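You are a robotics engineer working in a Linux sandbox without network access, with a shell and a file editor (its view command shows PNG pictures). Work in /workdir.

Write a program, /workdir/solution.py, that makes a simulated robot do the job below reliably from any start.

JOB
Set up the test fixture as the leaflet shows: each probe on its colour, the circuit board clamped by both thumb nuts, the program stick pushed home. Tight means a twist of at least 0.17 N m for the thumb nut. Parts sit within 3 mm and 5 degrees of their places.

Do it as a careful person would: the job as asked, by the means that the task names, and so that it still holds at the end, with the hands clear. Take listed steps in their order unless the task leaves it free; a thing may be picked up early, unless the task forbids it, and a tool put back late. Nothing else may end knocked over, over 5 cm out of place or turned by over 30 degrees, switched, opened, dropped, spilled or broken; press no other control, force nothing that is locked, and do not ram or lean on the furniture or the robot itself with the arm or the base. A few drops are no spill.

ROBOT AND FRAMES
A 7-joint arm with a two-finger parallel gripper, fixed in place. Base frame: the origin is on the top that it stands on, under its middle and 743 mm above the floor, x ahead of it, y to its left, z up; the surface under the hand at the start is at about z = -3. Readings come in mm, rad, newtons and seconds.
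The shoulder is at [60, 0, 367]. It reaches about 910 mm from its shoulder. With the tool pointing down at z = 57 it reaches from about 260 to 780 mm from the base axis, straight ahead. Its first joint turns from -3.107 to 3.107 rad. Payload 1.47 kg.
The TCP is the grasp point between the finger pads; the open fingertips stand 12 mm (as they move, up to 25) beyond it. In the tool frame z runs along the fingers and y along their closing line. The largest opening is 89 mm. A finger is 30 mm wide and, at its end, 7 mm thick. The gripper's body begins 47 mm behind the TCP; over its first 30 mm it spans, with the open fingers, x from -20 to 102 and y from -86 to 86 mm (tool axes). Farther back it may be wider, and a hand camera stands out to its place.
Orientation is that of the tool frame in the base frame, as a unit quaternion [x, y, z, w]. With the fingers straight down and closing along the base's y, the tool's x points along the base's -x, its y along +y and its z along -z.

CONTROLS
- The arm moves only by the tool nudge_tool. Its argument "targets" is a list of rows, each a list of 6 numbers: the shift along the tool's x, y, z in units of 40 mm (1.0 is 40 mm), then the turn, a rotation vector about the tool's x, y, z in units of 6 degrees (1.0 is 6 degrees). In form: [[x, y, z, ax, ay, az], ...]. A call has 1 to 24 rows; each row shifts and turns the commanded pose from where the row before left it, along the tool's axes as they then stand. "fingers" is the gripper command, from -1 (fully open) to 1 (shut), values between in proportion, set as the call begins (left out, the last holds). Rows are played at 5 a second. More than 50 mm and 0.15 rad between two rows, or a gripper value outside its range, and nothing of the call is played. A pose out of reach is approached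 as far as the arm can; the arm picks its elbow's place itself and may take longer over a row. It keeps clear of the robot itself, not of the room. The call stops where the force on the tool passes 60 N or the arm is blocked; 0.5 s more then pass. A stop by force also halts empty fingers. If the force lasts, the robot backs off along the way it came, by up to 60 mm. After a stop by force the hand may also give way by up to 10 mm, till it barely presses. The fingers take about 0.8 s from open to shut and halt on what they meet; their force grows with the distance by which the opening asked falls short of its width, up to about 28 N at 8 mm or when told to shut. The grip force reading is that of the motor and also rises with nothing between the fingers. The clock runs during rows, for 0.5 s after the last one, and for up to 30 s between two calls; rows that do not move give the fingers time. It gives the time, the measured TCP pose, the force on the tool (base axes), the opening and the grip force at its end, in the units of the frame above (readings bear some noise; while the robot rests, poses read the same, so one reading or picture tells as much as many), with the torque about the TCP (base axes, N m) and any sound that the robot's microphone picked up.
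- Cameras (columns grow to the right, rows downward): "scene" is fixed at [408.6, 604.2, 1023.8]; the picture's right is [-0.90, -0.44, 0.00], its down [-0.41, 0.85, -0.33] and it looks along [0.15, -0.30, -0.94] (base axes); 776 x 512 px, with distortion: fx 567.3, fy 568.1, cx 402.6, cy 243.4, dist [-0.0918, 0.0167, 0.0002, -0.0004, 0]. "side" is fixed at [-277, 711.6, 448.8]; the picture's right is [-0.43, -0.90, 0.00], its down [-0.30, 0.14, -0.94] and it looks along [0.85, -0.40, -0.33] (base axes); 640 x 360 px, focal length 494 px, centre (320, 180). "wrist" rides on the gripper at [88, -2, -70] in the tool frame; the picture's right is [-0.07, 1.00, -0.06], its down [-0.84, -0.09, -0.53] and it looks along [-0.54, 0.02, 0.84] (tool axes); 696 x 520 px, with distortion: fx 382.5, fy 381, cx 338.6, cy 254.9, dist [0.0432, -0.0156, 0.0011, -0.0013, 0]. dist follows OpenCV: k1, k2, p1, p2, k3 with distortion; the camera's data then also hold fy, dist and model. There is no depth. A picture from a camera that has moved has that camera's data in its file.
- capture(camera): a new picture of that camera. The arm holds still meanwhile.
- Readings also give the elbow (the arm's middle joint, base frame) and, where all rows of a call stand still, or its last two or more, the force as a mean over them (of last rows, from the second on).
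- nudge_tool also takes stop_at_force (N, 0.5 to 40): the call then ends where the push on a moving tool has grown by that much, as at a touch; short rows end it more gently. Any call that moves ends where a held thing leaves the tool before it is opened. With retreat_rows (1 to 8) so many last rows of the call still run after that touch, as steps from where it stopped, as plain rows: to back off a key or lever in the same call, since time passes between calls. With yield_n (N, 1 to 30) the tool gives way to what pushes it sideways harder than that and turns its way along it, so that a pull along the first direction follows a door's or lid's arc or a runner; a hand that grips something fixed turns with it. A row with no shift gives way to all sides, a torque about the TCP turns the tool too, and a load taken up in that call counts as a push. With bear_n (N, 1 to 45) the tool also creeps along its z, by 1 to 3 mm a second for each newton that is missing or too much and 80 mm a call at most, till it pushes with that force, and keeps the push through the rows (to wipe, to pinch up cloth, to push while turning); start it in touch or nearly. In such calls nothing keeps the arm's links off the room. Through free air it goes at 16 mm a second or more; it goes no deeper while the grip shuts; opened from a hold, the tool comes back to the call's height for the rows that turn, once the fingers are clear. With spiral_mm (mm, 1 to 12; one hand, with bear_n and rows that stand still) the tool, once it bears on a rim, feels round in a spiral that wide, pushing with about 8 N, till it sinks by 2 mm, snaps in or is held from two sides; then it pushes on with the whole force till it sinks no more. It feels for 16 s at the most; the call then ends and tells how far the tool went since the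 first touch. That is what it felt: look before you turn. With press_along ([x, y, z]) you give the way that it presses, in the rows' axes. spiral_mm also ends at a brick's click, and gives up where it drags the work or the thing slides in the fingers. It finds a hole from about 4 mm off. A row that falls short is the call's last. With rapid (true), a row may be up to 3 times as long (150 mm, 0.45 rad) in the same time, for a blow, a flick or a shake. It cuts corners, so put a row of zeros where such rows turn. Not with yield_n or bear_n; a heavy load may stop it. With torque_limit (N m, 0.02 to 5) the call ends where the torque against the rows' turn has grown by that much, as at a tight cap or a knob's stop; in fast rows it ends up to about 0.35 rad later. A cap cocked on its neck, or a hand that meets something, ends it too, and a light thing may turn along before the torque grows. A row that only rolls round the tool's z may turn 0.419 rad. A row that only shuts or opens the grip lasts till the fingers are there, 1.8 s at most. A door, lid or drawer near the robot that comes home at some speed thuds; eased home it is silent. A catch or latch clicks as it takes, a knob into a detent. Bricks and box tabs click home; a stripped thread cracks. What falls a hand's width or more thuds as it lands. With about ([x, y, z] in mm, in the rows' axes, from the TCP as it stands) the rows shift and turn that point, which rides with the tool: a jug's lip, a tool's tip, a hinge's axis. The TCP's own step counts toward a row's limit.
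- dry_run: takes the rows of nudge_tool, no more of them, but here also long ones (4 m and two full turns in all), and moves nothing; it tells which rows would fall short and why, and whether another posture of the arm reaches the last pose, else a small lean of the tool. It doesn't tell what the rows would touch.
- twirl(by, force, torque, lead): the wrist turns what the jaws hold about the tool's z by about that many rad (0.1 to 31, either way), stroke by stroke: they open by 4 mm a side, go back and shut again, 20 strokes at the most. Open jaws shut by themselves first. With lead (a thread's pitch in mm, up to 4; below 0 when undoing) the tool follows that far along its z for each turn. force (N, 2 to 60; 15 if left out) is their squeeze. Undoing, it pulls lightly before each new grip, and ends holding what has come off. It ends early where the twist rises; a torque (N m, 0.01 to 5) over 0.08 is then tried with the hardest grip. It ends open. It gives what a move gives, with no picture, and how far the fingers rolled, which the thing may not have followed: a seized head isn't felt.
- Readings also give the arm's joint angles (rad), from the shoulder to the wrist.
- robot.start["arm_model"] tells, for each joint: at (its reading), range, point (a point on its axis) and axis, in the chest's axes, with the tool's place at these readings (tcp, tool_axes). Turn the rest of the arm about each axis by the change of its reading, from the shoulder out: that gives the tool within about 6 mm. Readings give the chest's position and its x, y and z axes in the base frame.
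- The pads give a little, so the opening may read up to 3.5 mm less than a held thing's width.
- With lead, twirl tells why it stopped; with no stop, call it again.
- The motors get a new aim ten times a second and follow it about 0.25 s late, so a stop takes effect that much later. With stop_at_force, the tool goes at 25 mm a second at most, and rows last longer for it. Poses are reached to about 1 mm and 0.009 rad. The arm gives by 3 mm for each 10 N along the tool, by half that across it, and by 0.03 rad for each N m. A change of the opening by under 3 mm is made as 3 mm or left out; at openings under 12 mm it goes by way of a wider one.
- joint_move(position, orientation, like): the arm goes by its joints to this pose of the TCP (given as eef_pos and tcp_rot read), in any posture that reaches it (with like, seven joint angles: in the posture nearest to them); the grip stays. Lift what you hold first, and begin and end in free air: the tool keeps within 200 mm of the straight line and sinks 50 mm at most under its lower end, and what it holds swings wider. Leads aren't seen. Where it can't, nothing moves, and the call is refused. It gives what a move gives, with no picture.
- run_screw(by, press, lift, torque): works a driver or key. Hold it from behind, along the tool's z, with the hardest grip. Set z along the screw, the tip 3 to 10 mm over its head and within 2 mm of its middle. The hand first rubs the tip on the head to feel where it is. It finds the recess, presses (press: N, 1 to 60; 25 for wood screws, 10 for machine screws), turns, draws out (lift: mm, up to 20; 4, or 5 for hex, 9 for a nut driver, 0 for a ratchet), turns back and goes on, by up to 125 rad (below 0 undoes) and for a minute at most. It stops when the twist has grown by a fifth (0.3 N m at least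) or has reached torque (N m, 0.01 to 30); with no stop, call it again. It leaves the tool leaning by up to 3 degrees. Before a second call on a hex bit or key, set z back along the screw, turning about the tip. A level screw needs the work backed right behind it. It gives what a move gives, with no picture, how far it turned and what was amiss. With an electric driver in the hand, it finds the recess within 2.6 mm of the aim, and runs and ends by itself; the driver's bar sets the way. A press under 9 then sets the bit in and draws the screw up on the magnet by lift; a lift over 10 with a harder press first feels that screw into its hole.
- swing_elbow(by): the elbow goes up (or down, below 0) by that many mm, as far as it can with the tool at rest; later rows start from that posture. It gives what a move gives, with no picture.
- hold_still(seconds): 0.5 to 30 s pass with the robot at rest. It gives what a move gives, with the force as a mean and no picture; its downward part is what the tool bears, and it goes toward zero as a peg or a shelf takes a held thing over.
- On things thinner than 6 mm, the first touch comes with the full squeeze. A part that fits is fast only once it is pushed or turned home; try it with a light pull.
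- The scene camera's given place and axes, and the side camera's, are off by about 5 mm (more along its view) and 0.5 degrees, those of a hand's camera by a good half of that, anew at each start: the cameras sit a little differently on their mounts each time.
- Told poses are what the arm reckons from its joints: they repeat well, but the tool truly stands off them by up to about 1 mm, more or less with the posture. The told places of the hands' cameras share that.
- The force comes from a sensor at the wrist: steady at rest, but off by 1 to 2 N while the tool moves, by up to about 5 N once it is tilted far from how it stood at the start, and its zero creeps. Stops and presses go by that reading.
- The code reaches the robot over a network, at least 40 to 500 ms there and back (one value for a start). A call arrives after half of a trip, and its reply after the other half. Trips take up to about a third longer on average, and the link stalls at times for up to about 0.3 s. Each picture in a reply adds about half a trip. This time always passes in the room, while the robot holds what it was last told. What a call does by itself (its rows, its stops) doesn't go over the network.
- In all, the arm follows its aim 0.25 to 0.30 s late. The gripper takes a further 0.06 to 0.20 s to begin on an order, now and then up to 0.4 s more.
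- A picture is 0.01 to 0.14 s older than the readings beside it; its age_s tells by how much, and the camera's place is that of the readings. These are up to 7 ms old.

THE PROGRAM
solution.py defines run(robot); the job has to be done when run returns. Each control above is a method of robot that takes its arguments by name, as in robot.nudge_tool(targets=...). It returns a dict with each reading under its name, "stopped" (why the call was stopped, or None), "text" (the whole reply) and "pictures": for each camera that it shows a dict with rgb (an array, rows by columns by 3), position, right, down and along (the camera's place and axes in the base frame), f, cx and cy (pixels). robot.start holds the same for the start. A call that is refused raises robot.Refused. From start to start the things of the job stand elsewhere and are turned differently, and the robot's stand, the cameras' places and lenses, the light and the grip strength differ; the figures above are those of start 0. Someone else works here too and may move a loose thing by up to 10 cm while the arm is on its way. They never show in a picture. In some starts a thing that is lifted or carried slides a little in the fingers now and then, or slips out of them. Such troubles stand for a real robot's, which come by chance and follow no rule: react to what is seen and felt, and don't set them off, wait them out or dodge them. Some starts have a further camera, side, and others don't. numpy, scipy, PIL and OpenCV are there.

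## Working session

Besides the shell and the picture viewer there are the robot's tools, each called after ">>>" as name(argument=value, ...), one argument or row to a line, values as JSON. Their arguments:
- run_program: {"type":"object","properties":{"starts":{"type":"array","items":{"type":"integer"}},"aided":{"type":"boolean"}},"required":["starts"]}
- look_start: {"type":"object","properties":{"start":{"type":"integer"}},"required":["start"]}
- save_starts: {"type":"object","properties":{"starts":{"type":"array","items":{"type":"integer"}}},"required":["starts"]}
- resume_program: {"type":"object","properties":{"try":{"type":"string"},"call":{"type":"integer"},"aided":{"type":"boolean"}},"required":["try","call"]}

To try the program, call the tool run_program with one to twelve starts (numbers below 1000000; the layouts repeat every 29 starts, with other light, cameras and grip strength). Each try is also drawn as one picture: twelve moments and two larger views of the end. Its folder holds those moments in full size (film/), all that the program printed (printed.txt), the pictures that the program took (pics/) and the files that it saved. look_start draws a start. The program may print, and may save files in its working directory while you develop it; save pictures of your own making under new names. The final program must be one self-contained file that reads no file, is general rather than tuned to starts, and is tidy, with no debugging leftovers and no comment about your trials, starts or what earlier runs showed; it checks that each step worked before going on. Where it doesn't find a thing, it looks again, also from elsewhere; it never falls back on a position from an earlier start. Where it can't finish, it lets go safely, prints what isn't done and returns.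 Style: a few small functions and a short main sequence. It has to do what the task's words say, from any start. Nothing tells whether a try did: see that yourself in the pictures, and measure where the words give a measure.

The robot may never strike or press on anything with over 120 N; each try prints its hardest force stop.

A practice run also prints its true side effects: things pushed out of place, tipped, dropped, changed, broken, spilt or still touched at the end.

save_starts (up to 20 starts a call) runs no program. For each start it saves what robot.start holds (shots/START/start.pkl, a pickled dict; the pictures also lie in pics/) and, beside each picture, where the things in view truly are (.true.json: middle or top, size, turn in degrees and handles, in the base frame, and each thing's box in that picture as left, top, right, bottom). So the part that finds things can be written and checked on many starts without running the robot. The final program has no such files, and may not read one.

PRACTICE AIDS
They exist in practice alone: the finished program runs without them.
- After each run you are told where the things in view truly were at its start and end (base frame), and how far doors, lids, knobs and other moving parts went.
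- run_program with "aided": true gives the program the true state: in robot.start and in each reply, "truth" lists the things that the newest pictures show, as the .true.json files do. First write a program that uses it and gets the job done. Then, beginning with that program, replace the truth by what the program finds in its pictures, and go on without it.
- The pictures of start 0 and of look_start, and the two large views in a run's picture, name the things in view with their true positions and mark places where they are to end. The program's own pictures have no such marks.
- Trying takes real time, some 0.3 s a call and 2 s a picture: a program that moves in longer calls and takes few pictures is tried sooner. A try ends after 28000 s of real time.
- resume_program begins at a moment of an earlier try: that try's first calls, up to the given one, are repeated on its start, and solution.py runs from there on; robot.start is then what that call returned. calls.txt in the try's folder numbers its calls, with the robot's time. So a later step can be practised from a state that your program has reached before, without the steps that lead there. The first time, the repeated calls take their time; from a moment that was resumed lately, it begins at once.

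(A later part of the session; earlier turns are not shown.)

```bash
cd /workdir && wc -l src/*.py && cat dev/mk.sh && cat src/10_geom.py src/20_parts.py
```

```text
  166 src/10_geom.py
   97 src/20_parts.py
  239 src/30_vision.py
  245 src/40_arm.py
  230 src/45_plan.py
  149 src/50_bench.py
  260 src/55_find.py
   97 src/58_choose.py
  180 src/60_work.py
  218 src/65_steps.py
 1881 total
cd /workdir; cat src/[1-6]*.py $@ dev/hook.py > solution.py; python -m py_compile solution.py && python dev/names.py
"""Sets up the coil board test fixture in the order of its leaflet.

Lengths are mm, angles degrees unless named otherwise, and poses 4 x 4 matrices.
The fixture's frame lies on its top between the studs: x to the right, y away from its label.
"""
import copy
import itertools
from collections import namedtuple
from contextlib import suppress
from dataclasses import dataclass, replace
from functools import cached_property, lru_cache

import cv2
import numpy as np
from numpy.linalg import inv, norm
from scipy import ndimage
from scipy.optimize import least_squares, linear_sum_assignment
from scipy.spatial.transform import Rotation

# ---------------------------------------------------------------- geometry

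UP = np.array([0.0, 0.0, 1.0])


def pose(position=(0, 0, 0), heading=0.0, tilt=0.0, roll=0.0):
    """A pose whose x axis points to `heading` and is raised by `tilt`."""
    matrix = np.eye(4)
    matrix[:3, :3] = Rotation.from_euler("ZYX", [heading, -tilt, roll], degrees=True).as_matrix()
    matrix[:3, 3] = position
    return matrix


def twist(steps):
    """Poses from rows of a shift and a rotation vector."""
    steps = np.asarray(steps, float)
    matrix = np.tile(np.eye(4), steps.shape[:-1] + (1, 1))
    matrix[..., :3, :3] = Rotation.from_rotvec(steps[..., 3:], degrees=True).as_matrix()
    matrix[..., :3, 3] = steps[..., :3]
    return matrix


def untwist(matrix):
    return np.r_[matrix[:3, 3], Rotation.from_matrix(matrix[:3, :3]).as_rotvec(degrees=True)]


def shifted(matrix, shift):
    result = matrix.copy()
    result[..., :3, 3] += shift
    return result


def carry(matrix, points):
    """Points taken through one pose or a stack of poses."""
    points = np.asarray(points, float)
    if points.ndim == 1:
        return matrix[..., :3, :3] @ points + matrix[..., :3, 3]
    return points @ np.swapaxes(matrix[..., :3, :3], -1, -2) + matrix[..., None, :3, 3]


def unit(vectors):
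    return vectors / (norm(vectors, axis=-1, keepdims=True) + 1e-12)


def wrap(angle):
    return (angle + 180) % 360 - 180


def heading_of(matrix):
    return np.degrees(np.arctan2(matrix[..., 1, 0], matrix[..., 0, 0]))


def lean_of(matrix):
    """The angle between a pose's z axis and the vertical."""
    return np.degrees(np.arccos(np.clip(matrix[..., 2, 2], -1, 1)))


def circle(radius, x=0.0, y=0.0):
    angles = np.linspace(0, 2 * np.pi, 4 * int(np.clip(radius + 0.5, 2, 9)), endpoint=False)
    return np.c_[x + radius * np.cos(angles), y + radius * np.sin(angles)]


def rectangle(length, width, x=0.0, y=0.0):
    return np.array([[1, 1], [-1, 1], [-1, -1], [1, -1]]) * [length / 2, width / 2] + [x, y]


def rim(outline, z):
    """Points along a circle or rectangle at height z, with their tangents."""
    following = np.roll(outline, -1, 0)
    if len(outline) > 4:
        points, tangents = outline, following - np.roll(outline, 1, 0)
    else:
        sides = [(a, b - a, int(2 * norm(b - a) ** 0.5)) for a, b in zip(outline, following)]
        points = np.vstack([a + np.linspace(0.08, 0.92, n)[:, None] * d for a, d, n in sides])
        tangents = np.vstack([np.tile(d, (n, 1)) for _, d, n in sides])
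    return np.c_[points, np.full(len(points), z)], np.c_[unit(tangents), np.zeros(len(points))]


class Solid:
    """A convex outline drawn up from one height to another."""

    def __init__(self, outline, low, high):
        self.outline, self.low, self.high = outline, low, high
        along = unit(np.roll(outline, -1, 0) - outline)
        outward = np.c_[along[:, 1], -along[:, 0]]
        self.normals = np.vstack([np.c_[outward, np.zeros(len(outward))], UP, -UP])
        self.offsets = np.r_[(outward * outline).sum(1), high, -low]
        self.corners = np.vstack([np.c_[outline, np.full(len(outline), z)] for z in (low, high)])
        self.centre, self.size = self.corners.mean(0), np.ptp(self.corners, axis=0)

    def hides(self, points, eye, grow=-0.15):
        """Which of the lines from the points to the eye pass through this solid."""
        room = self.offsets + grow - points @ self.normals.T
        rate = (eye - points) @ self.normals.T + 1e-9
        enter = np.where(rate < 0, room / rate, 0).max(1)
        leave = np.where(rate > 0, room / rate, 1).min(1)
        return enter < leave

    def flanks(self, eye):
        """Points on the upright edges, which for a cylinder depend on the eye."""
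        feet = self.outline
        if len(feet) > 4:
            centre = feet.mean(0)
            radius, toward = norm(feet[0] - centre), eye[:2] - centre
            near = min(radius / (norm(toward) + 1e-9), 1)
            across = unit(toward[::-1] * [1, -1]) * np.sqrt(1 - near ** 2)
            feet = centre + radius * (near * unit(toward) + np.array([across, -across]))
        heights = np.linspace(self.low, self.high, 2 + int(2 * (self.high - self.low) ** 0.5))[1:-1]
        points = np.array([[*foot, z] for foot in feet for z in heights])
        return points, np.tile(UP, (len(points), 1))

    def skin(self, spacing):
        """Points on the walls and the upper end, about `spacing` apart."""
        ring = np.vstack([np.linspace(a, b, int(np.ceil(norm(b - a) / spacing)), endpoint=False)
                          for a, b in zip(self.outline, np.roll(self.outline, -1, 0))])
        layers = [(1, z) for z in np.linspace(self.low, self.high, 2 + int(self.size[2] / spacing))]
        layers += [(scale, self.high) for scale in np.arange(1, 0, -2 * spacing / min(self.size[:2]))[1:]]
        return np.vstack([np.c_[self.centre[:2] + scale * (ring - self.centre[:2]), np.full(len(ring), z)]
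                          for scale, z in layers])


class Shape:
    """Solids, and marks (outline, height, +1 if facing up or -1) such as the rims of holes."""

    def __init__(self, solids, marks=()):
        self.solids, self.body = solids, solids[0]
        self.corners = np.vstack([solid.corners for solid in solids])
        loops = [(s.outline, z, 0) for s in solids for z in (s.low, s.high)] + list(marks)
        rims = [rim(outline, z) for outline, z, _ in loops]
        self.points, self.tangents = (np.vstack(side) for side in zip(*rims))
        self.facing = np.concatenate([np.full(len(r[0]), loop[2]) for r, loop in zip(rims, loops)])

    def edges(self, eye):
        """The edge points and tangents that show from the eye, in the shape's frame."""
        front = self.facing * (eye[2] - self.points[:, 2]) >= 0
        pieces = [(self.points[front], self.tangents[front])] + [s.flanks(eye) for s in self.solids]
        points, tangents = (np.vstack(side) for side in zip(*pieces))
        shown = norm(np.cross(tangents, unit(eye - points)), axis=1) > 0.3
        for solid in self.solids:
            shown &= ~solid.hides(points, eye)
        return points[shown], tangents[shown]


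def holes(circles, low, high):
    return [(outline, z, side) for outline in circles for z, side in ((low, -1), (high, 1))]


# ---------------------------------------------------------------- the kit

MAT, TABLE = -24.0, -36.0           # heights in the fixture's frame
RACK = MAT + 14
STUDS, STUD_TOP = [(-68, 0), (68, 0)], 57.0
RINGS = [(x, y) for y in (15, -15) for x in (-28, 0, 28)]
PIN_HOLES = [(-48, -19), (46, 9)]
SOCKET = (62, -53)
RACK_HOLES = [(x, y) for y in (25, -25) for x in (-69, -23, 23, 69)]
THREAD_START, NUT_SEAT, PITCH = 54.0, 46.6, 1.25
ROCKING = 21                        # a lean from which the bridge still rocks back onto its feet
NUT_TORQUE = 0.26                   # N m, with a margin over the 0.17 that is asked for

FIXTURE = Shape(
    [Solid(rectangle(170, 106, 0, -13.7), -16, 0), Solid(rectangle(190, 116, 0, -13.7), MAT, -16)]
    + [Solid(circle(4, *stud), 0, STUD_TOP) for stud in STUDS],
    [(outline, 0, 1) for outline in [circle(8.85, *ring) for ring in RINGS]
     + [rectangle(100, 12, -25, -56.7), rectangle(14.6, 7.1, *SOCKET)]])


# The solids that the jaws may close on, the heights down to which the fingers may reach there (best first),
# the turn from the part's frame to one with the jaws along y, and the cost of holding it so.
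Handle = namedtuple("Handle", "solids lows turn cost", defaults=(pose(), 0))
CROSSWISE, ENDWISE, OVER = pose(heading=90), pose(roll=90), pose(roll=180)


@dataclass(eq=False)
class Kind:
    """A kind of part. Its frame has z up as it sits in the fixture."""
    name: str
    shape: Shape
    colour: tuple           # hue, its tolerance, least and greatest saturation
    symmetry: int           # how many equal turns about z leave it the same
    entry: float = 0        # height over its seat at which it meets its guides
    drop: float = 0         # height over its seat from which it may be let go
    handles: tuple = ()
    reversible: bool = False

    @property
    def width(self):
        return self.shape.body.size[1]

    @cached_property
    def turns(self):
        flips = [pose()] + [pose(2 * self.shape.body.centre, roll=180)] * self.reversible
        return np.array([flip @ pose(heading=360 * k / self.symmetry) for flip in flips for k in range(self.symmetry)])


def peg(name, colour, collar, radius, top, *handles):
    solids = [Solid(circle(collar), 0, 11.5), Solid(circle(2.75), -11.7, 0), Solid(circle(radius), 11.5, top)]
    return Kind(name, Shape(solids), colour, 36, 12, 8, (Handle([0], (2, 4, -3, -6)), Handle([1, 2], (-4,), ENDWISE, 14), *handles))


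GREY, MAT_GREEN = (0, 180, 0, 0.2), (165, 28, 0.25, 1)
RED = peg("red probe", (358, 24, 0.3, 1), 5.75, 1.4, 17.7)
YELLOW = peg("yellow probe", (50, 24, 0.3, 1), 5.75, 1.4, 17.7)
BLUE = peg("blue probe", (218, 24, 0.3, 1), 5.75, 1.4, 17.7)
PIN = peg("locating pin", GREY, 5.55, 2.35, 26, Handle([2], (13,), cost=9))
PEGS = (RED, YELLOW, BLUE, PIN)
SLEEVE = Kind("spacer sleeve", Shape([Solid(circle(8.75), 0, 13.7)], holes([circle(4.4)], 0, 13.7)),
              GREY, 36, STUD_TOP, 35, (Handle([0], (2.5, 6, -8, -16)), Handle([0], (-6, 4), ENDWISE, 10)), True)
PLATE = Kind("carrier plate",
             Shape([Solid(rectangle(162, 56), 0, 5)],
                   holes([circle(4.55, *at) for at in STUDS] + [circle(3.05, *at) for at in PIN_HOLES]
                         + [circle(2.85, *at) for at in RINGS], 0, 5)),
             (50, 180, 0, 0.5), 1, STUD_TOP - 14, 0, (Handle([0], (-7, -3, 0.7)),))
BOARD = Kind("circuit board",
             Shape([Solid(rectangle(112, 52), 0, 1.6), Solid(rectangle(16, 20, -46.5, 12.6), 1.6, 12.6)],
                   holes([circle(2.95, *at) for at in PIN_HOLES], 0, 1.6)
                   + [(circle(20.5), 2.2, 1), (circle(18.2), 3.5, 1), (circle(8.6), 3.5, 1),
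                      (rectangle(10, 10, 46.5, -14.5), 2.8, 1)]),
             (125, 40, 0.1, 1), 1, 8, 5,
             (Handle([0], (-2.8,)), Handle([1], (3.5,), cost=9), Handle([1], (3.5,), CROSSWISE, 9)))
BRIDGE = Kind("clamp bridge",
              Shape([Solid(rectangle(162, 24), 16, 26)] + [Solid(rectangle(10, 22, x), 0, 16) for x in (-29, 29)],
                    holes([circle(4.55, *at) for at in STUDS], 16, 26)),
              (215, 25, 0.25, 1), 2, STUD_TOP - 36.6, 2,
              (Handle([0], (7, 12, 17)), Handle([1], (-13, -11, -9, -7), OVER @ CROSSWISE, 10)))
NUT = Kind("thumb nut",
           Shape([Solid(circle(12.6), 2.3, 14.7), Solid(circle(7.7), 0, 2.3)], holes([circle(4.7)], 0, 14.7)),
           GREY, 36, STUD_TOP - THREAD_START, 0,
           (Handle([0], (3, -3)), Handle([0], (-12, -18), OVER, 1), Handle([0, 1], (-8, 1), ENDWISE, 10)))
STICK = Kind("program stick", Shape([Solid(rectangle(11.4, 19.4), 0, 33), Solid(rectangle(4.4, 11.5), -9.6, 0)]),
             (272, 30, 0.2, 1), 2, 10, 0,
             (Handle([0], (2, 6, 12, 22, -18)), Handle([0], (2, 6, 12, 22, -18), CROSSWISE, 1),
              Handle([0, 1], (-15, -7, -23), ENDWISE, 10)))
SLABS = (PLATE, BOARD, BRIDGE)
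PEG_RACK = Kind("rack", Shape([Solid(rectangle(176, 86), 0, RACK - MAT)]), GREY, 2)
HOLDER = Kind("stick holder", Shape([Solid(rectangle(42, 32), 0, 13)], [(rectangle(14, 6.5), 13, 1)]), GREY, 2)

MAT_SLAB = Shape([Solid(rectangle(700, 300), TABLE, MAT)], [(rectangle(691, 291), MAT, 1)])
RESTS = Shape([Solid(rectangle(10, 40, x, 75), MAT, MAT + 12) for x in (-275, -195)]
              + [Solid(rectangle(10, 36, x, 85), MAT, MAT + 12) for x in (205, 265)])       # in the mat's frame
LEAFLET = Shape([Solid(rectangle(460, 200 - 0.4 * z, 0, 100 + 0.2 * z), 0, z + 10) for z in range(0, 350, 10)])
STAND = Shape([Solid(rectangle(275, 360, 10, 50), 0, 100), Solid(circle(175), 0, 20)])
```

```bash
cd /workdir && cat src/58_choose.py
```

```text
# ---------------------------------------------------------------- choosing the next move

def clearings(bench, *without):
    """The middles of the roomiest free patches of the mat within easy reach."""
    chart = bench.chart
    room = ndimage.distance_transform_edt(abs(chart.heights(bench.bodies(*without)) - MAT) < 2)
    reach = norm(chart.cells - carry(inv(chart.frame), SHOULDER)[:2], axis=2)
    merit = np.minimum(room, 35 + room / 4) - np.maximum(abs(reach - 440) - 70, 0) / 5
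    for _ in range(3):
        cell = chart.cells[np.unravel_index(merit.argmax(), merit.shape)]
        merit[norm(chart.cells - cell, axis=2) < 70] = -np.inf
        yield carry(chart.frame, [*cell, MAT])


def free_slots(bench, kind):
    """The poses of a part in each free hole of the rack and the holder, if it fits there."""
    slots = {HOLDER.shape: [pose(13 * UP, 90)] * (kind is STICK or kind in PEGS),
             PEG_RACK.shape: [pose([*hole, RACK - MAT]) for hole in RACK_HOLES if kind in PEGS]}
    places = [place @ slot for shape, place in bench.furniture for slot in slots.get(shape, [])]
    return [place for place in places if all(norm((place - part.place)[:3, 3]) > 18 for part in bench.loose)]


def is_upright(part):
    return lean_of(part.place @ part.kind.turns).min() < 45


def resting_places(bench, part):
    """Poses in which a part can be left for a while."""
    kind = part.kind
    stands = bool(kind.shape.corners[:, 2].min() == 0)
    turns = [pose(heading=heading) for heading in range(0, 360 // kind.symmetry, 30)] * stands
    if not stands or not is_upright(part) and kind not in (PLATE, BOARD):
        sides = [pose(roll=90), pose(roll=ROCKING)] if kind is BRIDGE else [pose(tilt=90)]
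        turns += [pose(heading=turn) @ side for side in sides for turn in range(0, 360 // (1 + kind.reversible), 30)]
    places = [shifted(resting(kind, turn), spot) for spot in clearings(bench, part) for turn in turns]
    skin = np.vstack([solid.skin(5) for solid in kind.shape.solids])
    depths = bench.terrain(part).depth(np.array(places), skin, 5)
    return [place for place, depth in zip(places, depths) if depth < 1] + free_slots(bench, kind)[:3]


def parking(arm, bench):
    """The best place at which to leave the held part, as it sits in the fingers."""
    kind, terrain = arm.load, bench.terrain()
    for places in ([bench.vacated] * (kind not in PEGS), resting_places(bench, Part(kind, pose(tilt=90)))):
        tools = np.reshape([place @ kind.turns for place in places], (-1, 4, 4)) @ inv(arm.held)
        tools = tools[workable(tools)]
        costs = placings(tools, terrain, arm.grip, 5)[0] if len(tools) else []
        for index in np.argsort(costs)[:30]:
            if np.isfinite(costs[index]) and arm.chain.solve(tools[index]) is not None:
                return tools[index] @ arm.held
    raise Blocked(f"there is no room to put the {kind.name} down")


def detour(arm, bench, part, goals, final=True):
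    """A plan that puts a part where it is easier to take to a goal, with the cost of both moves, or None."""
    terrain = bench.terrain(part)
    onward = [(min([plan.cost for plan in plans(Part(part.kind, place), goals, terrain, final)] + [np.inf]), place)
              for place in resting_places(bench, part) if final or lean_of(place) > 45]
    options = [replace(plan, cost=plan.cost + cost + 2)
               for cost, place in sorted(onward, key=lambda pair: pair[0])[:8]
               if np.isfinite(cost) and (plan := best_plan(arm, bench, [part], [place]))]
    return min(options, key=lambda plan: plan.cost, default=None)


def righting(arm, bench, part, _):
    """A plan that stands a fallen part up, or lays it so that this can be done next, or None."""
    places = [place for place in resting_places(bench, part) if lean_of(place) < 45]
    if is_upright(part) or not places:
        return None
    plan = best_plan(arm, bench, [part], places) or detour(arm, bench, part, places, False)
    return plan and replace(plan, cost=plan.cost + 15)


def clearing_away(arm, bench, part, goals):
    """A plan that moves a neighbour out of a part's way, or None."""
    def distance(other):
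        return norm(carry(other.place, other.kind.shape.body.skin(10)) - part.place[:3, 3], axis=1).min()

    for other in sorted((other for other in bench.loose if other is not part), key=distance)[:2]:
        freed = best_plan(arm, bench, [part], goals, True, [other])
        if freed and (plan := best_plan(arm, bench, [other], resting_places(bench, other))):
            return replace(plan, cost=plan.cost + freed.cost + 8)
    return None


def choose(arm, bench, kind, goal):
    """The best next move toward having a part of this kind at the goal."""
    parts = [part for part in bench.loose if part.kind is kind]
    options = [best_plan(arm, bench, parts, [goal], True)]
    for planner, bearable in ((detour, 11 + 4 * (kind is STICK)), (clearing_away, 20), (righting, 50)):
        if not any(plan and plan.cost < bearable for plan in options):
            options += [planner(arm, bench, part, [goal]) for part in parts]
    if not any(options):
        raise Lost(f"no {kind.name} was found that the hand can take")
    return min(filter(None, options), key=lambda plan: plan.cost)
```

```bash
cd /workdir && cat src/45_plan.py src/60_work.py
```

```text
# ---------------------------------------------------------------- keeping clear

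@lru_cache(maxsize=None)
def hand_points(*widths):
    """Points on the hand in the tool's frame, with its fingers at each of the openings."""
    span = 122 + 0.67 * max(widths)
    housing = [Solid(rectangle(60, 110), -100, -45), Solid(rectangle(38, span), -70, -37),
               Solid(rectangle(42, 48, 90), -90, -45), Solid(rectangle(60, 48, 55), -105, -75),
               Solid(rectangle(32, 60, -48), -128, -72), Solid(circle(52), -300, -100)]
    fingers = [solid.skin(4 if solid.high > 12 else 6) for width in widths for solid in finger_solids(width)]
    return np.vstack(fingers + [solid.skin(7 if solid.high > -60 else 9 if solid.low > -200 else 16) for solid in housing])


@lru_cache(maxsize=None)
def tip_corners(width):
    return np.vstack([solid.corners for solid in finger_solids(width)[:2]])


class Terrain:
    """The heights of everything on the bench, widened by several margins."""
    PENALTIES = {-2: np.inf, 0: 20, 1: 4, 3: 1.5, 8: 0.7}

    def __init__(self, frame, bodies, shunned):
        self.chart, self.shunned = Chart(frame, (-700, -500), (700, 500)), shunned
        self.to_cells = inv(frame @ pose([*self.chart.low, 0]))
        self.layers = {0: self.chart.heights(bodies)}

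    def layer(self, margin):
        if margin not in self.layers:
            disc = cv2.getStructuringElement(cv2.MORPH_ELLIPSE * (margin < 20), (2 * abs(margin) + 1,) * 2)
            self.layers[margin] = (cv2.dilate if margin > 0 else cv2.erode)(self.layers[0], disc)
        return self.layers[margin]

    def depth(self, tools, points, *margins):
        """How far points carried by each tool pose would have to rise to be clear, for each margin."""
        local = carry(np.float32(self.to_cells @ tools), np.float32(points))
        cells = np.rint(local[..., :2])
        depths = [(sample(self.layer(margin), cells) - local[..., 2]).max(-1) for margin in margins]
        return depths[0] if len(margins) == 1 else np.array(depths)

    def cost(self, tools, points, limit=np.inf):
        """How awkward each pose of the tool is, for the arm and for the things near it."""
        costs = strain(tools)
        for tool in self.shunned:
            apart = tools - tool
            costs += 5 * (norm(apart[:, :2, 3], axis=1) < 15) * (norm(apart[:, :3, :3], axis=(1, 2)) < 0.6)
        usable = costs < limit
        if usable.any():
            touching = self.depth(tools[usable], points, *self.PENALTIES).T > -0.3
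            costs[usable] += np.where(touching, list(self.PENALTIES.values()), 0).sum(1)
        return np.where(costs < limit, costs, np.inf)

    def above(self, tool, points, room=12):
        """The pose raised into free air."""
        return shifted(tool, max(self.depth(tool, points, 8) + room, 0) * UP)


def carried_points(arm):
    """Points on the hand and on what it holds, in the tool's frame."""
    load = [carry(arm.held, solid.skin(6)) for solid in arm.load.shape.solids] if arm.load else []
    return np.vstack([hand_points(round(arm.width))] + load)


def eased(arm, tool):
    """A pose and its posture (or None), moved away from the base if the elbow cannot fold so far."""
    outward = (tool[:3, 3] - SHOULDER) * [1, 1, 0]
    for shift in range(0, 130, 12):
        at = shifted(tool, shift * unit(outward))
        joints = arm.chain.solve(at)
        if joints[3] < FOLDED if joints is not None else norm(outward) + shift > 400:
            break
    return at, joints


def route(arm, terrain, start, end):
    """Poses and postures that lead from one pose in free air to another, as low as is safe, or None."""
    points, goal = carried_points(arm), (end, arm.chain.solve(end))
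    short = norm(eased(arm, end)[0] - end)
    for extra in (0, 15, 30, 50, 80, 120, 180, 260) if short < 40 and goal[1] is not None else ():
        floor = min(start[2, 3], end[2, 3]) + extra
        first, last = (shifted(tool, max(floor - tool[2, 3], 0) * UP) for tool in (start, end))
        stops = [first] * bool(floor > start[2, 3]) + stations(first, last) + [end] * bool(floor > end[2, 3])
        way = [eased(arm, stop) for stop in stops] + [goal] * bool(short)
        postures = [arm.joints] + [joints for _, joints in way]
        if all(joints is not None for joints in postures):
            tools, links = arm.chain.forward(np.vstack([np.linspace(a, b, 3 + int(50 * abs(b - a).max()))
                                                        for a, b in zip(postures, postures[1:])]))
            tools = np.vstack([tools] + [line(a, b, 10) for (a, _), (b, _) in zip([(start, None)] + way, way)])
            forearm = np.linspace(links[:, 3], links[:, 5], 8) - 55 * UP
            if terrain.depth(tools, points, 5).max() < -6 and terrain.depth(pose(), forearm, 55).max() < 0:
                return way
    return None


def travel(arm, terrain, target):
    """Rises into free air and goes to a pose, or to free air over it: by the joints or else straight."""
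    points = carried_points(arm)
    twisted = abs(arm.joints[2]) > 0.5      # the hand then dips as the elbow comes back from the side
    start = terrain.above(arm.aim, points, 70 if twisted else 12)
    if start[2, 3] > arm.aim[2, 3] + 3:
        arm.go(start, 12)
    way = route(arm, terrain, arm.tool, terrain.above(target, points))
    if not way or any(arm.swing(stop, joints) and arm.go(stop, 20, stop_at_force=15) for stop, joints in way):
        terrain.shunned.append(target)
        raise Blocked("there is no clear way for the arm")


def approach(arm, target):
    """Goes the last stretch straight and by feel, then trims what is left of the error."""
    if arm.go(target, 5, stop_at_force=7):
        note("met", (arm.tool - target)[:3, 3], arm.force, np.array(arm.reply["moment"]) * 100, str(arm.reply["stopped"])[:40], arm.joints)
        raise Setback("the hand met something on its way down")
    for _ in range(3):
        error = (target - arm.tool)[:3, 3]
        if norm(error * [1, 1, 0.5]) > 0.45:
            arm.go(shifted(arm.aim, 0.7 * error))


# ---------------------------------------------------------------- choosing a grip

GAPS = [(16, 0), (7, 1.5)]      # how much wider than a part the jaws may open, and the cost of that


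Grip = namedtuple("Grip", "cost tool width group")      # the tool in a part's frame; a group's grips are much alike


def handle_grips(kind, number, handle):
    """The grips that hold a part well enough by one of its handles."""
    corners = np.vstack([kind.shape.solids[index].corners for index in handle.solids]) @ handle.turn[:3, :3]
    middle, (length, width, height) = (corners.min(0) + corners.max(0)) / 2, np.ptp(corners, axis=0).round(1)
    frame = handle.turn @ pose(middle * [1, 1, 0])
    half, tip = 0 if kind.symmetry > 2 else length / 2, fingertip(width)
    face = np.array(list(itertools.product(np.linspace(-half, half, 1 + int(half)), [0],
                                           middle[2] + np.linspace(-height, height, 12) / 2)))
    choices = np.array(list(itertools.product(
        (0, 180)[:1 + (kind.symmetry == 1)], range(-180, 180, 5), range(len(handle.lows)), range(-44, 45))))
    side, tilt, rank, ahead = choices.T
    tools = twist(np.outer(side, np.eye(6)[5])) @ twist(np.outer(-tilt, np.eye(6)[4])) @ hand(tip * UP, 0)
    tools[:, 0, 3] += ahead
    tools[:, 2, 3] += np.take(handle.lows, rank) + 15 * abs(np.sin(np.radians(tilt)))
    hold = np.array([np.clip(np.minimum(15 - abs(on_pad[:, 0]), tip - on_pad[:, 2]) / 4, 0, 1).mean()
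                     for on_pad in (carry(back, face) for back in inv(tools))])
    hold /= hold[tilt == 0].max()
    off_centre = carry(inv(tools), middle * UP)[:, 0] / max(16, half / 2.5)
    costs = handle.cost + 2.5 * np.log(np.clip(hold, 0.05, 1)) ** 2 + abs(tilt) / 25 + rank + off_centre ** 2
    usable = (hold > 0.07) & (carry(inv(frame @ tools), kind.shape.corners)[..., 2].min(1) > -30)
    points = carry(inv(frame), kind.shape.points)
    beside = points[abs(abs(points[:, 1]) - width / 2 - 13) < 12]      # where the part itself may be in a finger's way
    return [Grip(costs[k], frame @ tools[k], width, (number, *choices[k] // [1, 1, 1, 4]))
            for k in np.flatnonzero(usable) if (abs(carry(inv(tools[k]), beside)[:, ::2]) > [16, tip + 1]).any(1).all()]


@lru_cache(maxsize=None)
def grips(kind):
    return sorted((grip for pair in enumerate(kind.handles) for grip in handle_grips(kind, *pair)),
                  key=lambda grip: grip.cost)


def workable(tools):
    """Which poses have the jaws about level and the hand no flatter than its housing allows."""
    tilt = np.degrees(np.arctan2(tools[..., 2, 0], -tools[..., 2, 2]))
    return (abs(tools[..., 2, 1]) < 0.5) & (tilt > -47) & (tilt < 77)


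@dataclass
class Plan:
    cost: float
    part: object
    grip: np.ndarray        # the tool in the part's frame
    width: float
    opening: float
    goal: np.ndarray        # the part's pose when it is put down
    final: bool             # or else the part is only put aside


def placings(tools, terrain, width, drop):
    """The cost of letting a part go at each pose of the tool, and how far short of it that must be."""
    releasing = hand_points(round(width), round(width) + GAPS[-1][0])
    shorts = np.clip(terrain.depth(tools, releasing, 0) + 1, 0, drop)
    return 0.8 * shorts + terrain.cost(shifted(tools, shorts[:, None] * UP), releasing), shorts


def plans(part, goals, terrain, final):
    """The better ways to take a part and put it at one of the goals."""
    kind, found, seen, limit = part.kind, [], set(), 80
    starts, ends = part.place @ kind.turns, np.reshape([goal @ kind.turns for goal in goals], (-1, 4, 4))
    for cost, tool, width, group in grips(kind)[:1 if final and kind is NUT else None]:
        if group in seen or cost > limit - 2:
            continue
        firsts, lasts = (places[workable(places @ tool)] for places in (starts, ends))
        if len(firsts) and len(lasts):
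            firsts = firsts[terrain.depth(firsts @ tool, tip_corners(width), -2) < -1.2]
        if len(firsts) and len(lasts):
            seen.add(group)
            taking = np.array([terrain.cost(firsts @ tool, hand_points(width, width + gap), limit - cost) + extra
                               for gap, extra in GAPS])
            if cost + taking.min() < limit:
                putting = cost + placings(lasts @ tool, terrain, width, kind.drop)[0]
                end, taking = putting.argmin(), taking + putting.min()
                limit = min(limit, taking.min() + 1.5)
                found += [Plan(taking[gap, k], part, inv(part.place) @ firsts[k] @ tool, width, width + GAPS[gap][0],
                               lasts[end] @ inv(firsts[k]) @ part.place, final)
                          for gap, k in np.argwhere(taking < limit)]
    return found


def reachable(arm, plan):
    """Whether the arm has postures for both ends of a plan and for the way between them."""
    first, last = plan.part.place @ plan.grip, plan.goal @ plan.grip
    way = stations(shifted(first, 70 * UP), shifted(last, 70 * UP))
    return all(arm.chain.solve(tool) is not None for tool in [first, shifted(first, 50 * UP), *way, last])


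def overhung(part, others):
    """Whether one of the other parts reaches over a part, so that lifting it would upset that one."""
    points = carry(part.place, np.vstack([solid.skin(3) for solid in part.kind.shape.solids])) + 2.5 * UP
    return any(solid.hides(carry(inv(other.place), points), carry(inv(other.place), 1e6 * UP), 1).any()
               for other in others if other is not part for solid in other.kind.shape.solids)


def best_plan(arm, bench, parts, goals, final=False, without=()):
    """The cheapest way to put one of the parts at one of the goals that the arm can reach, or None."""
    options = []
    for part in parts:
        risk = 20 * overhung(part, set(bench.loose) - set(without))
        options += [replace(plan, cost=plan.cost + risk)
                    for plan in plans(part, goals, bench.terrain(part, *without), final)]
    return next((plan for plan in sorted(options, key=lambda plan: plan.cost)[:40] if reachable(arm, plan)), None)


# ---------------------------------------------------------------- taking and putting

def sights(arm, terrain, tool, spot, size, ray=(0, -0.28)):
    """Two pictures with the hand turned as for its work: from off to one side, then from over it."""
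    points, views = carried_points(arm), []
    aside = [aimed(arm, tool, spot, distance + 0.4 * size, way)
             for way in (ray, (0.45, 0), (-0.45, 0)) for distance in (135, 160, 190, 230)]
    for at in sorted(aside, key=lambda at: (np.isinf(strain(at)), terrain.depth(at, points, 8) > -8))[:6]:
        with suppress(Blocked):
            views.append(look_from(arm, terrain, at))
            break
    travel(arm, terrain, shifted(tool, 25 * UP))
    return views + [arm.look()]


def set_jaws(arm, terrain, width=OPEN):
    """Raises the empty hand until its fingers have room to move, and sets their opening."""
    clear = terrain.above(arm.aim, hand_points(*np.linspace(arm.width, width, 3).round()))
    if clear[2, 3] > arm.aim[2, 3] + 3:
        arm.go(clear, 6)
    if abs(arm.width - width) > 3:
        arm.open_to(width)


def locate(kind, views, guess, others):
    """A part's exact pose near a guess, upright or flat if in doubt, and how well the pictures bear it out."""
    spin = 0 if kind.symmetry > 2 and abs(guess[2, 2]) > 0.9 else 3
    found = []
    for shift, lean in ((2, 0), (2, 4), (6, 12)):
        place, _ = search(kind.shape, views, guess, [shift, shift, shift / 2, lean, lean, spin * shift / 2],
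                          others=others, rounds=4 + lean // 4)
        place, _ = fit(kind.shape, views, place, [2, 2, 1, lean / 2, lean / 2, spin], others=others)
        found.append((place, likeness(kind, views, place, others) - 0.025 * len(found)))
        if found[-1][1] > 0.45 and lean:
            break
    return max(found, key=lambda pair: pair[1] - 0.006 * min(abs((lean_of(pair[0]) + 45) % 90 - 45), 15))


def recognise(kind, views, guess, others):
    """The pose of a loose part near a guess, even if it lies end for end or propped up, or None."""
    guesses = ways_round(kind, guess)
    for _ in range(2):
        place, score = max((locate(kind, views, way, others) for way in guesses), key=lambda pair: pair[1])
        place = right_way_round(kind, views, max(ways_round(kind, place), key=lambda way: way[:, 2] @ guess[:, 2]), others)
        note("seen", untwist(inv(guess) @ place), score, likeness(kind, views[-1:], place, others))
        if score > (0.28 if kind in PEGS else 0.38) and not clashes(kind, place, others):
            return place
        propped = [settled(kind, views, at, others, 3) for way in guesses for at in leanings(kind, way)]
        guesses = [max(propped, key=lambda at: likeness(kind, views, at, others))]
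    return None


def look_closer(arm, bench, plan):
    """Brings a part's pose up to date from close by, with the hand turned to take it."""
    part, kind = plan.part, plan.part.kind
    centre, others, terrain = carry(part.place, kind.shape.body.centre), bench.bodies(part), bench.terrain()
    set_jaws(arm, terrain, plan.width + 30)
    views = sights(arm, terrain, part.place @ plan.grip, centre, max(kind.shape.body.size))
    place = recognise(kind, views, part.place, others)
    if place is None:
        bench.doubts.append((kind, centre))
        raise Lost(f"the {kind.name} is not where it was seen")
    if len(views[-1].outline(kind.shape, place, others)[0]) > 30 and likeness(kind, views[-1:], place, others) < 0.12:
        raise Lost(f"the {kind.name} has been moved")
    change, part.place = untwist(inv(part.place) @ place), place
    if norm(change[:3]) > 4 or norm(change[3:]) > 12:
        raise Setback(f"the {kind.name} lies otherwise than planned for")


def take(arm, bench, plan):
    """Grips a part and lifts it clear, unless something heavy comes along."""
    look_closer(arm, bench, plan)
    part, tool = plan.part, plan.part.place @ plan.grip
    bench.shunned.append(tool)
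    arm.open_to(plan.opening)
    arm.tare()
    approach(arm, tool)
    if abs(part.place[2, 2]) < 0.7 and not arm.press(arm.height - 3.5, 1.5):      # as deep a grip as the floor allows
        arm.go(shifted(arm.tool, 0.8 * UP))
    note("deeper", (arm.tool - tool)[:3, 3])
    arm.open_to(0)
    note("grip", arm.width, arm.force)
    held = twist(untwist(inv(arm.tool) @ tool) * [1, 0, 1, 0, 1, 0]) @ inv(plan.grip)
    gripped = -3.5 < arm.width - plan.width < 2
    if not gripped or arm.rise(16, 4, stop_at_force=20) or -arm.force[2] > (5.5 if part.kind in SLABS else 2.5):
        note("lift", arm.width, arm.force, arm.reply["stopped"])
        if arm.width > plan.width - 3.5:
            arm.go(tool, 2, stop_at_force=8)
        arm.open_to(plan.opening)
        raise Setback(f"the {part.kind.name} did not come up freely")
    note("weight", arm.force[2])
    bench.shunned.pop()
    bench.loose.remove(part)
    arm.load, arm.held, arm.grip, bench.vacated = part.kind, held, arm.width, part.place


def check_hold(arm, view):
    """Finds how the held part sits now: its weight may have drawn it down or round in the fingers."""
    shape, expected, views = arm.load.shape, view.tool @ arm.held, [view.bare()]
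    level = pose(heading=heading_of(view.tool))
    place, score = fit(shape, views, expected, [0.2, 0.2, 0.2, 0.2, 0.4, 0.2], level)
    slid, _ = search(shape, views, expected, [0, 0.2, 4, 0.2, 6, 0.2], level, rounds=6)
    slid, slid_score = fit(shape, views, slid, [0.2, 0.2, 1, 0.2, 3, 0.2], level)
    note("hold", (inv(view.tool) @ (place - expected))[:3, 3], untwist(inv(expected) @ place)[3:], score,
         (inv(view.tool) @ (slid - expected))[:3, 3], untwist(inv(expected) @ slid)[3:], slid_score)
    unlikely = 0.06 + 0.002 * (slid - expected)[2, 3] ** 2
    arm.held = inv(view.tool) @ (slid if slid_score > max(score + unlikely, 0.25) else place)


def lower(arm, tool, short=0.0):
    """Lowers the held part over its guides, to `short` over a pose, feeling for them if it is held up."""
    kind, floor = arm.load, tool[2, 3] + short
    approach(arm, shifted(tool, (max(kind.entry, short) + 2) * UP))
    arm.tare()
    for _ in range(4):
        free = arm.press(floor - 6, 16) if kind is STICK else arm.press(max(arm.height - 7, floor), 8)
        note("press", (arm.tool - tool)[:3, 3], arm.force)
        if free and arm.height > floor + 0.5:
            arm.rise(floor - arm.height - 1.5 * (not short), 1.8, stop_at_force=8)
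            note("down", (arm.tool - tool)[:3, 3], arm.force)
        arm.relax()
        if arm.height < floor + (8 if kind is STICK else 1.8):
            return
        if not free:
            arm.feel_round()
            note("spiral", (arm.tool - tool)[:3, 3])
    if arm.height > floor + min(kind.entry / 2, 6):
        raise Setback(f"the {kind.name} did not go in")


def let_go(arm):
    arm.load = None
    arm.open_to(arm.grip + GAPS[-1][0])


def put_aside(arm, bench, goal):
    """Sets the held part down on the mat or in a slot."""
    kind = arm.load
    travel(arm, bench.terrain(), goal @ inv(arm.held))
    check_hold(arm, arm.look())
    tool = goal @ inv(arm.held)
    if kind in PEGS + (STICK,) and lean_of(goal) < 10:
        lower(arm, tool)
    else:
        arm.go(shifted(tool, -1.5 * UP), 1.5, stop_at_force=4)
    let_go(arm)
    bench.loose.append(Part(kind, goal))
    if kind is BRIDGE:      # the fingers may be under its bar
        arm.go(shifted(arm.aim @ pose(-22 * UP), UP), 4, stop_at_force=6)


def bring(arm, bench, goal):
    """Carries the held part over its place on the fixture and lowers it there."""
    kind, seat = arm.load, inv(bench.fixture) @ goal
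    tool = goal @ inv(arm.held)
    beside = (0.5 * np.sign(tool[:3, 1] @ bench.fixture[:3, 1]), -0.1) if kind in SLABS else (0, -0.2)
    views = sights(arm, bench.terrain(), tool, carry(bench.fixture, [0, -15, 0]), 130, beside)
    check_hold(arm, views[-1])
    bench.track(views)
    tool = bench.fixture @ seat @ inv(arm.held)
    (cost,), (short,) = placings(tool[None], bench.terrain(), arm.grip, kind.drop)
    note("place", cost, short)
    if np.isinf(cost):
        raise Setback(f"the {kind.name} has shifted too far in the fingers")
    lower(arm, tool, short)


def inspect(arm, bench, part):
    """Draws the hand back from a part on the fixture and sees where the part now is."""
    terrain, tool, expected = bench.terrain(), arm.tool, part.place
    set_jaws(arm, terrain)
    views = sights(arm, terrain, tool, expected[:3, 3], max(part.kind.shape.body.size))
    part.place, score = locate(part.kind, views, expected, bench.bodies(part))
    note("inspect", untwist(inv(expected) @ part.place), score)
    if score < 0.25:
        raise Lost(f"the {part.kind.name} is not in its place")
    if norm((part.place - expected)[:2, 3]) > 1:
        bench.track(views)
```

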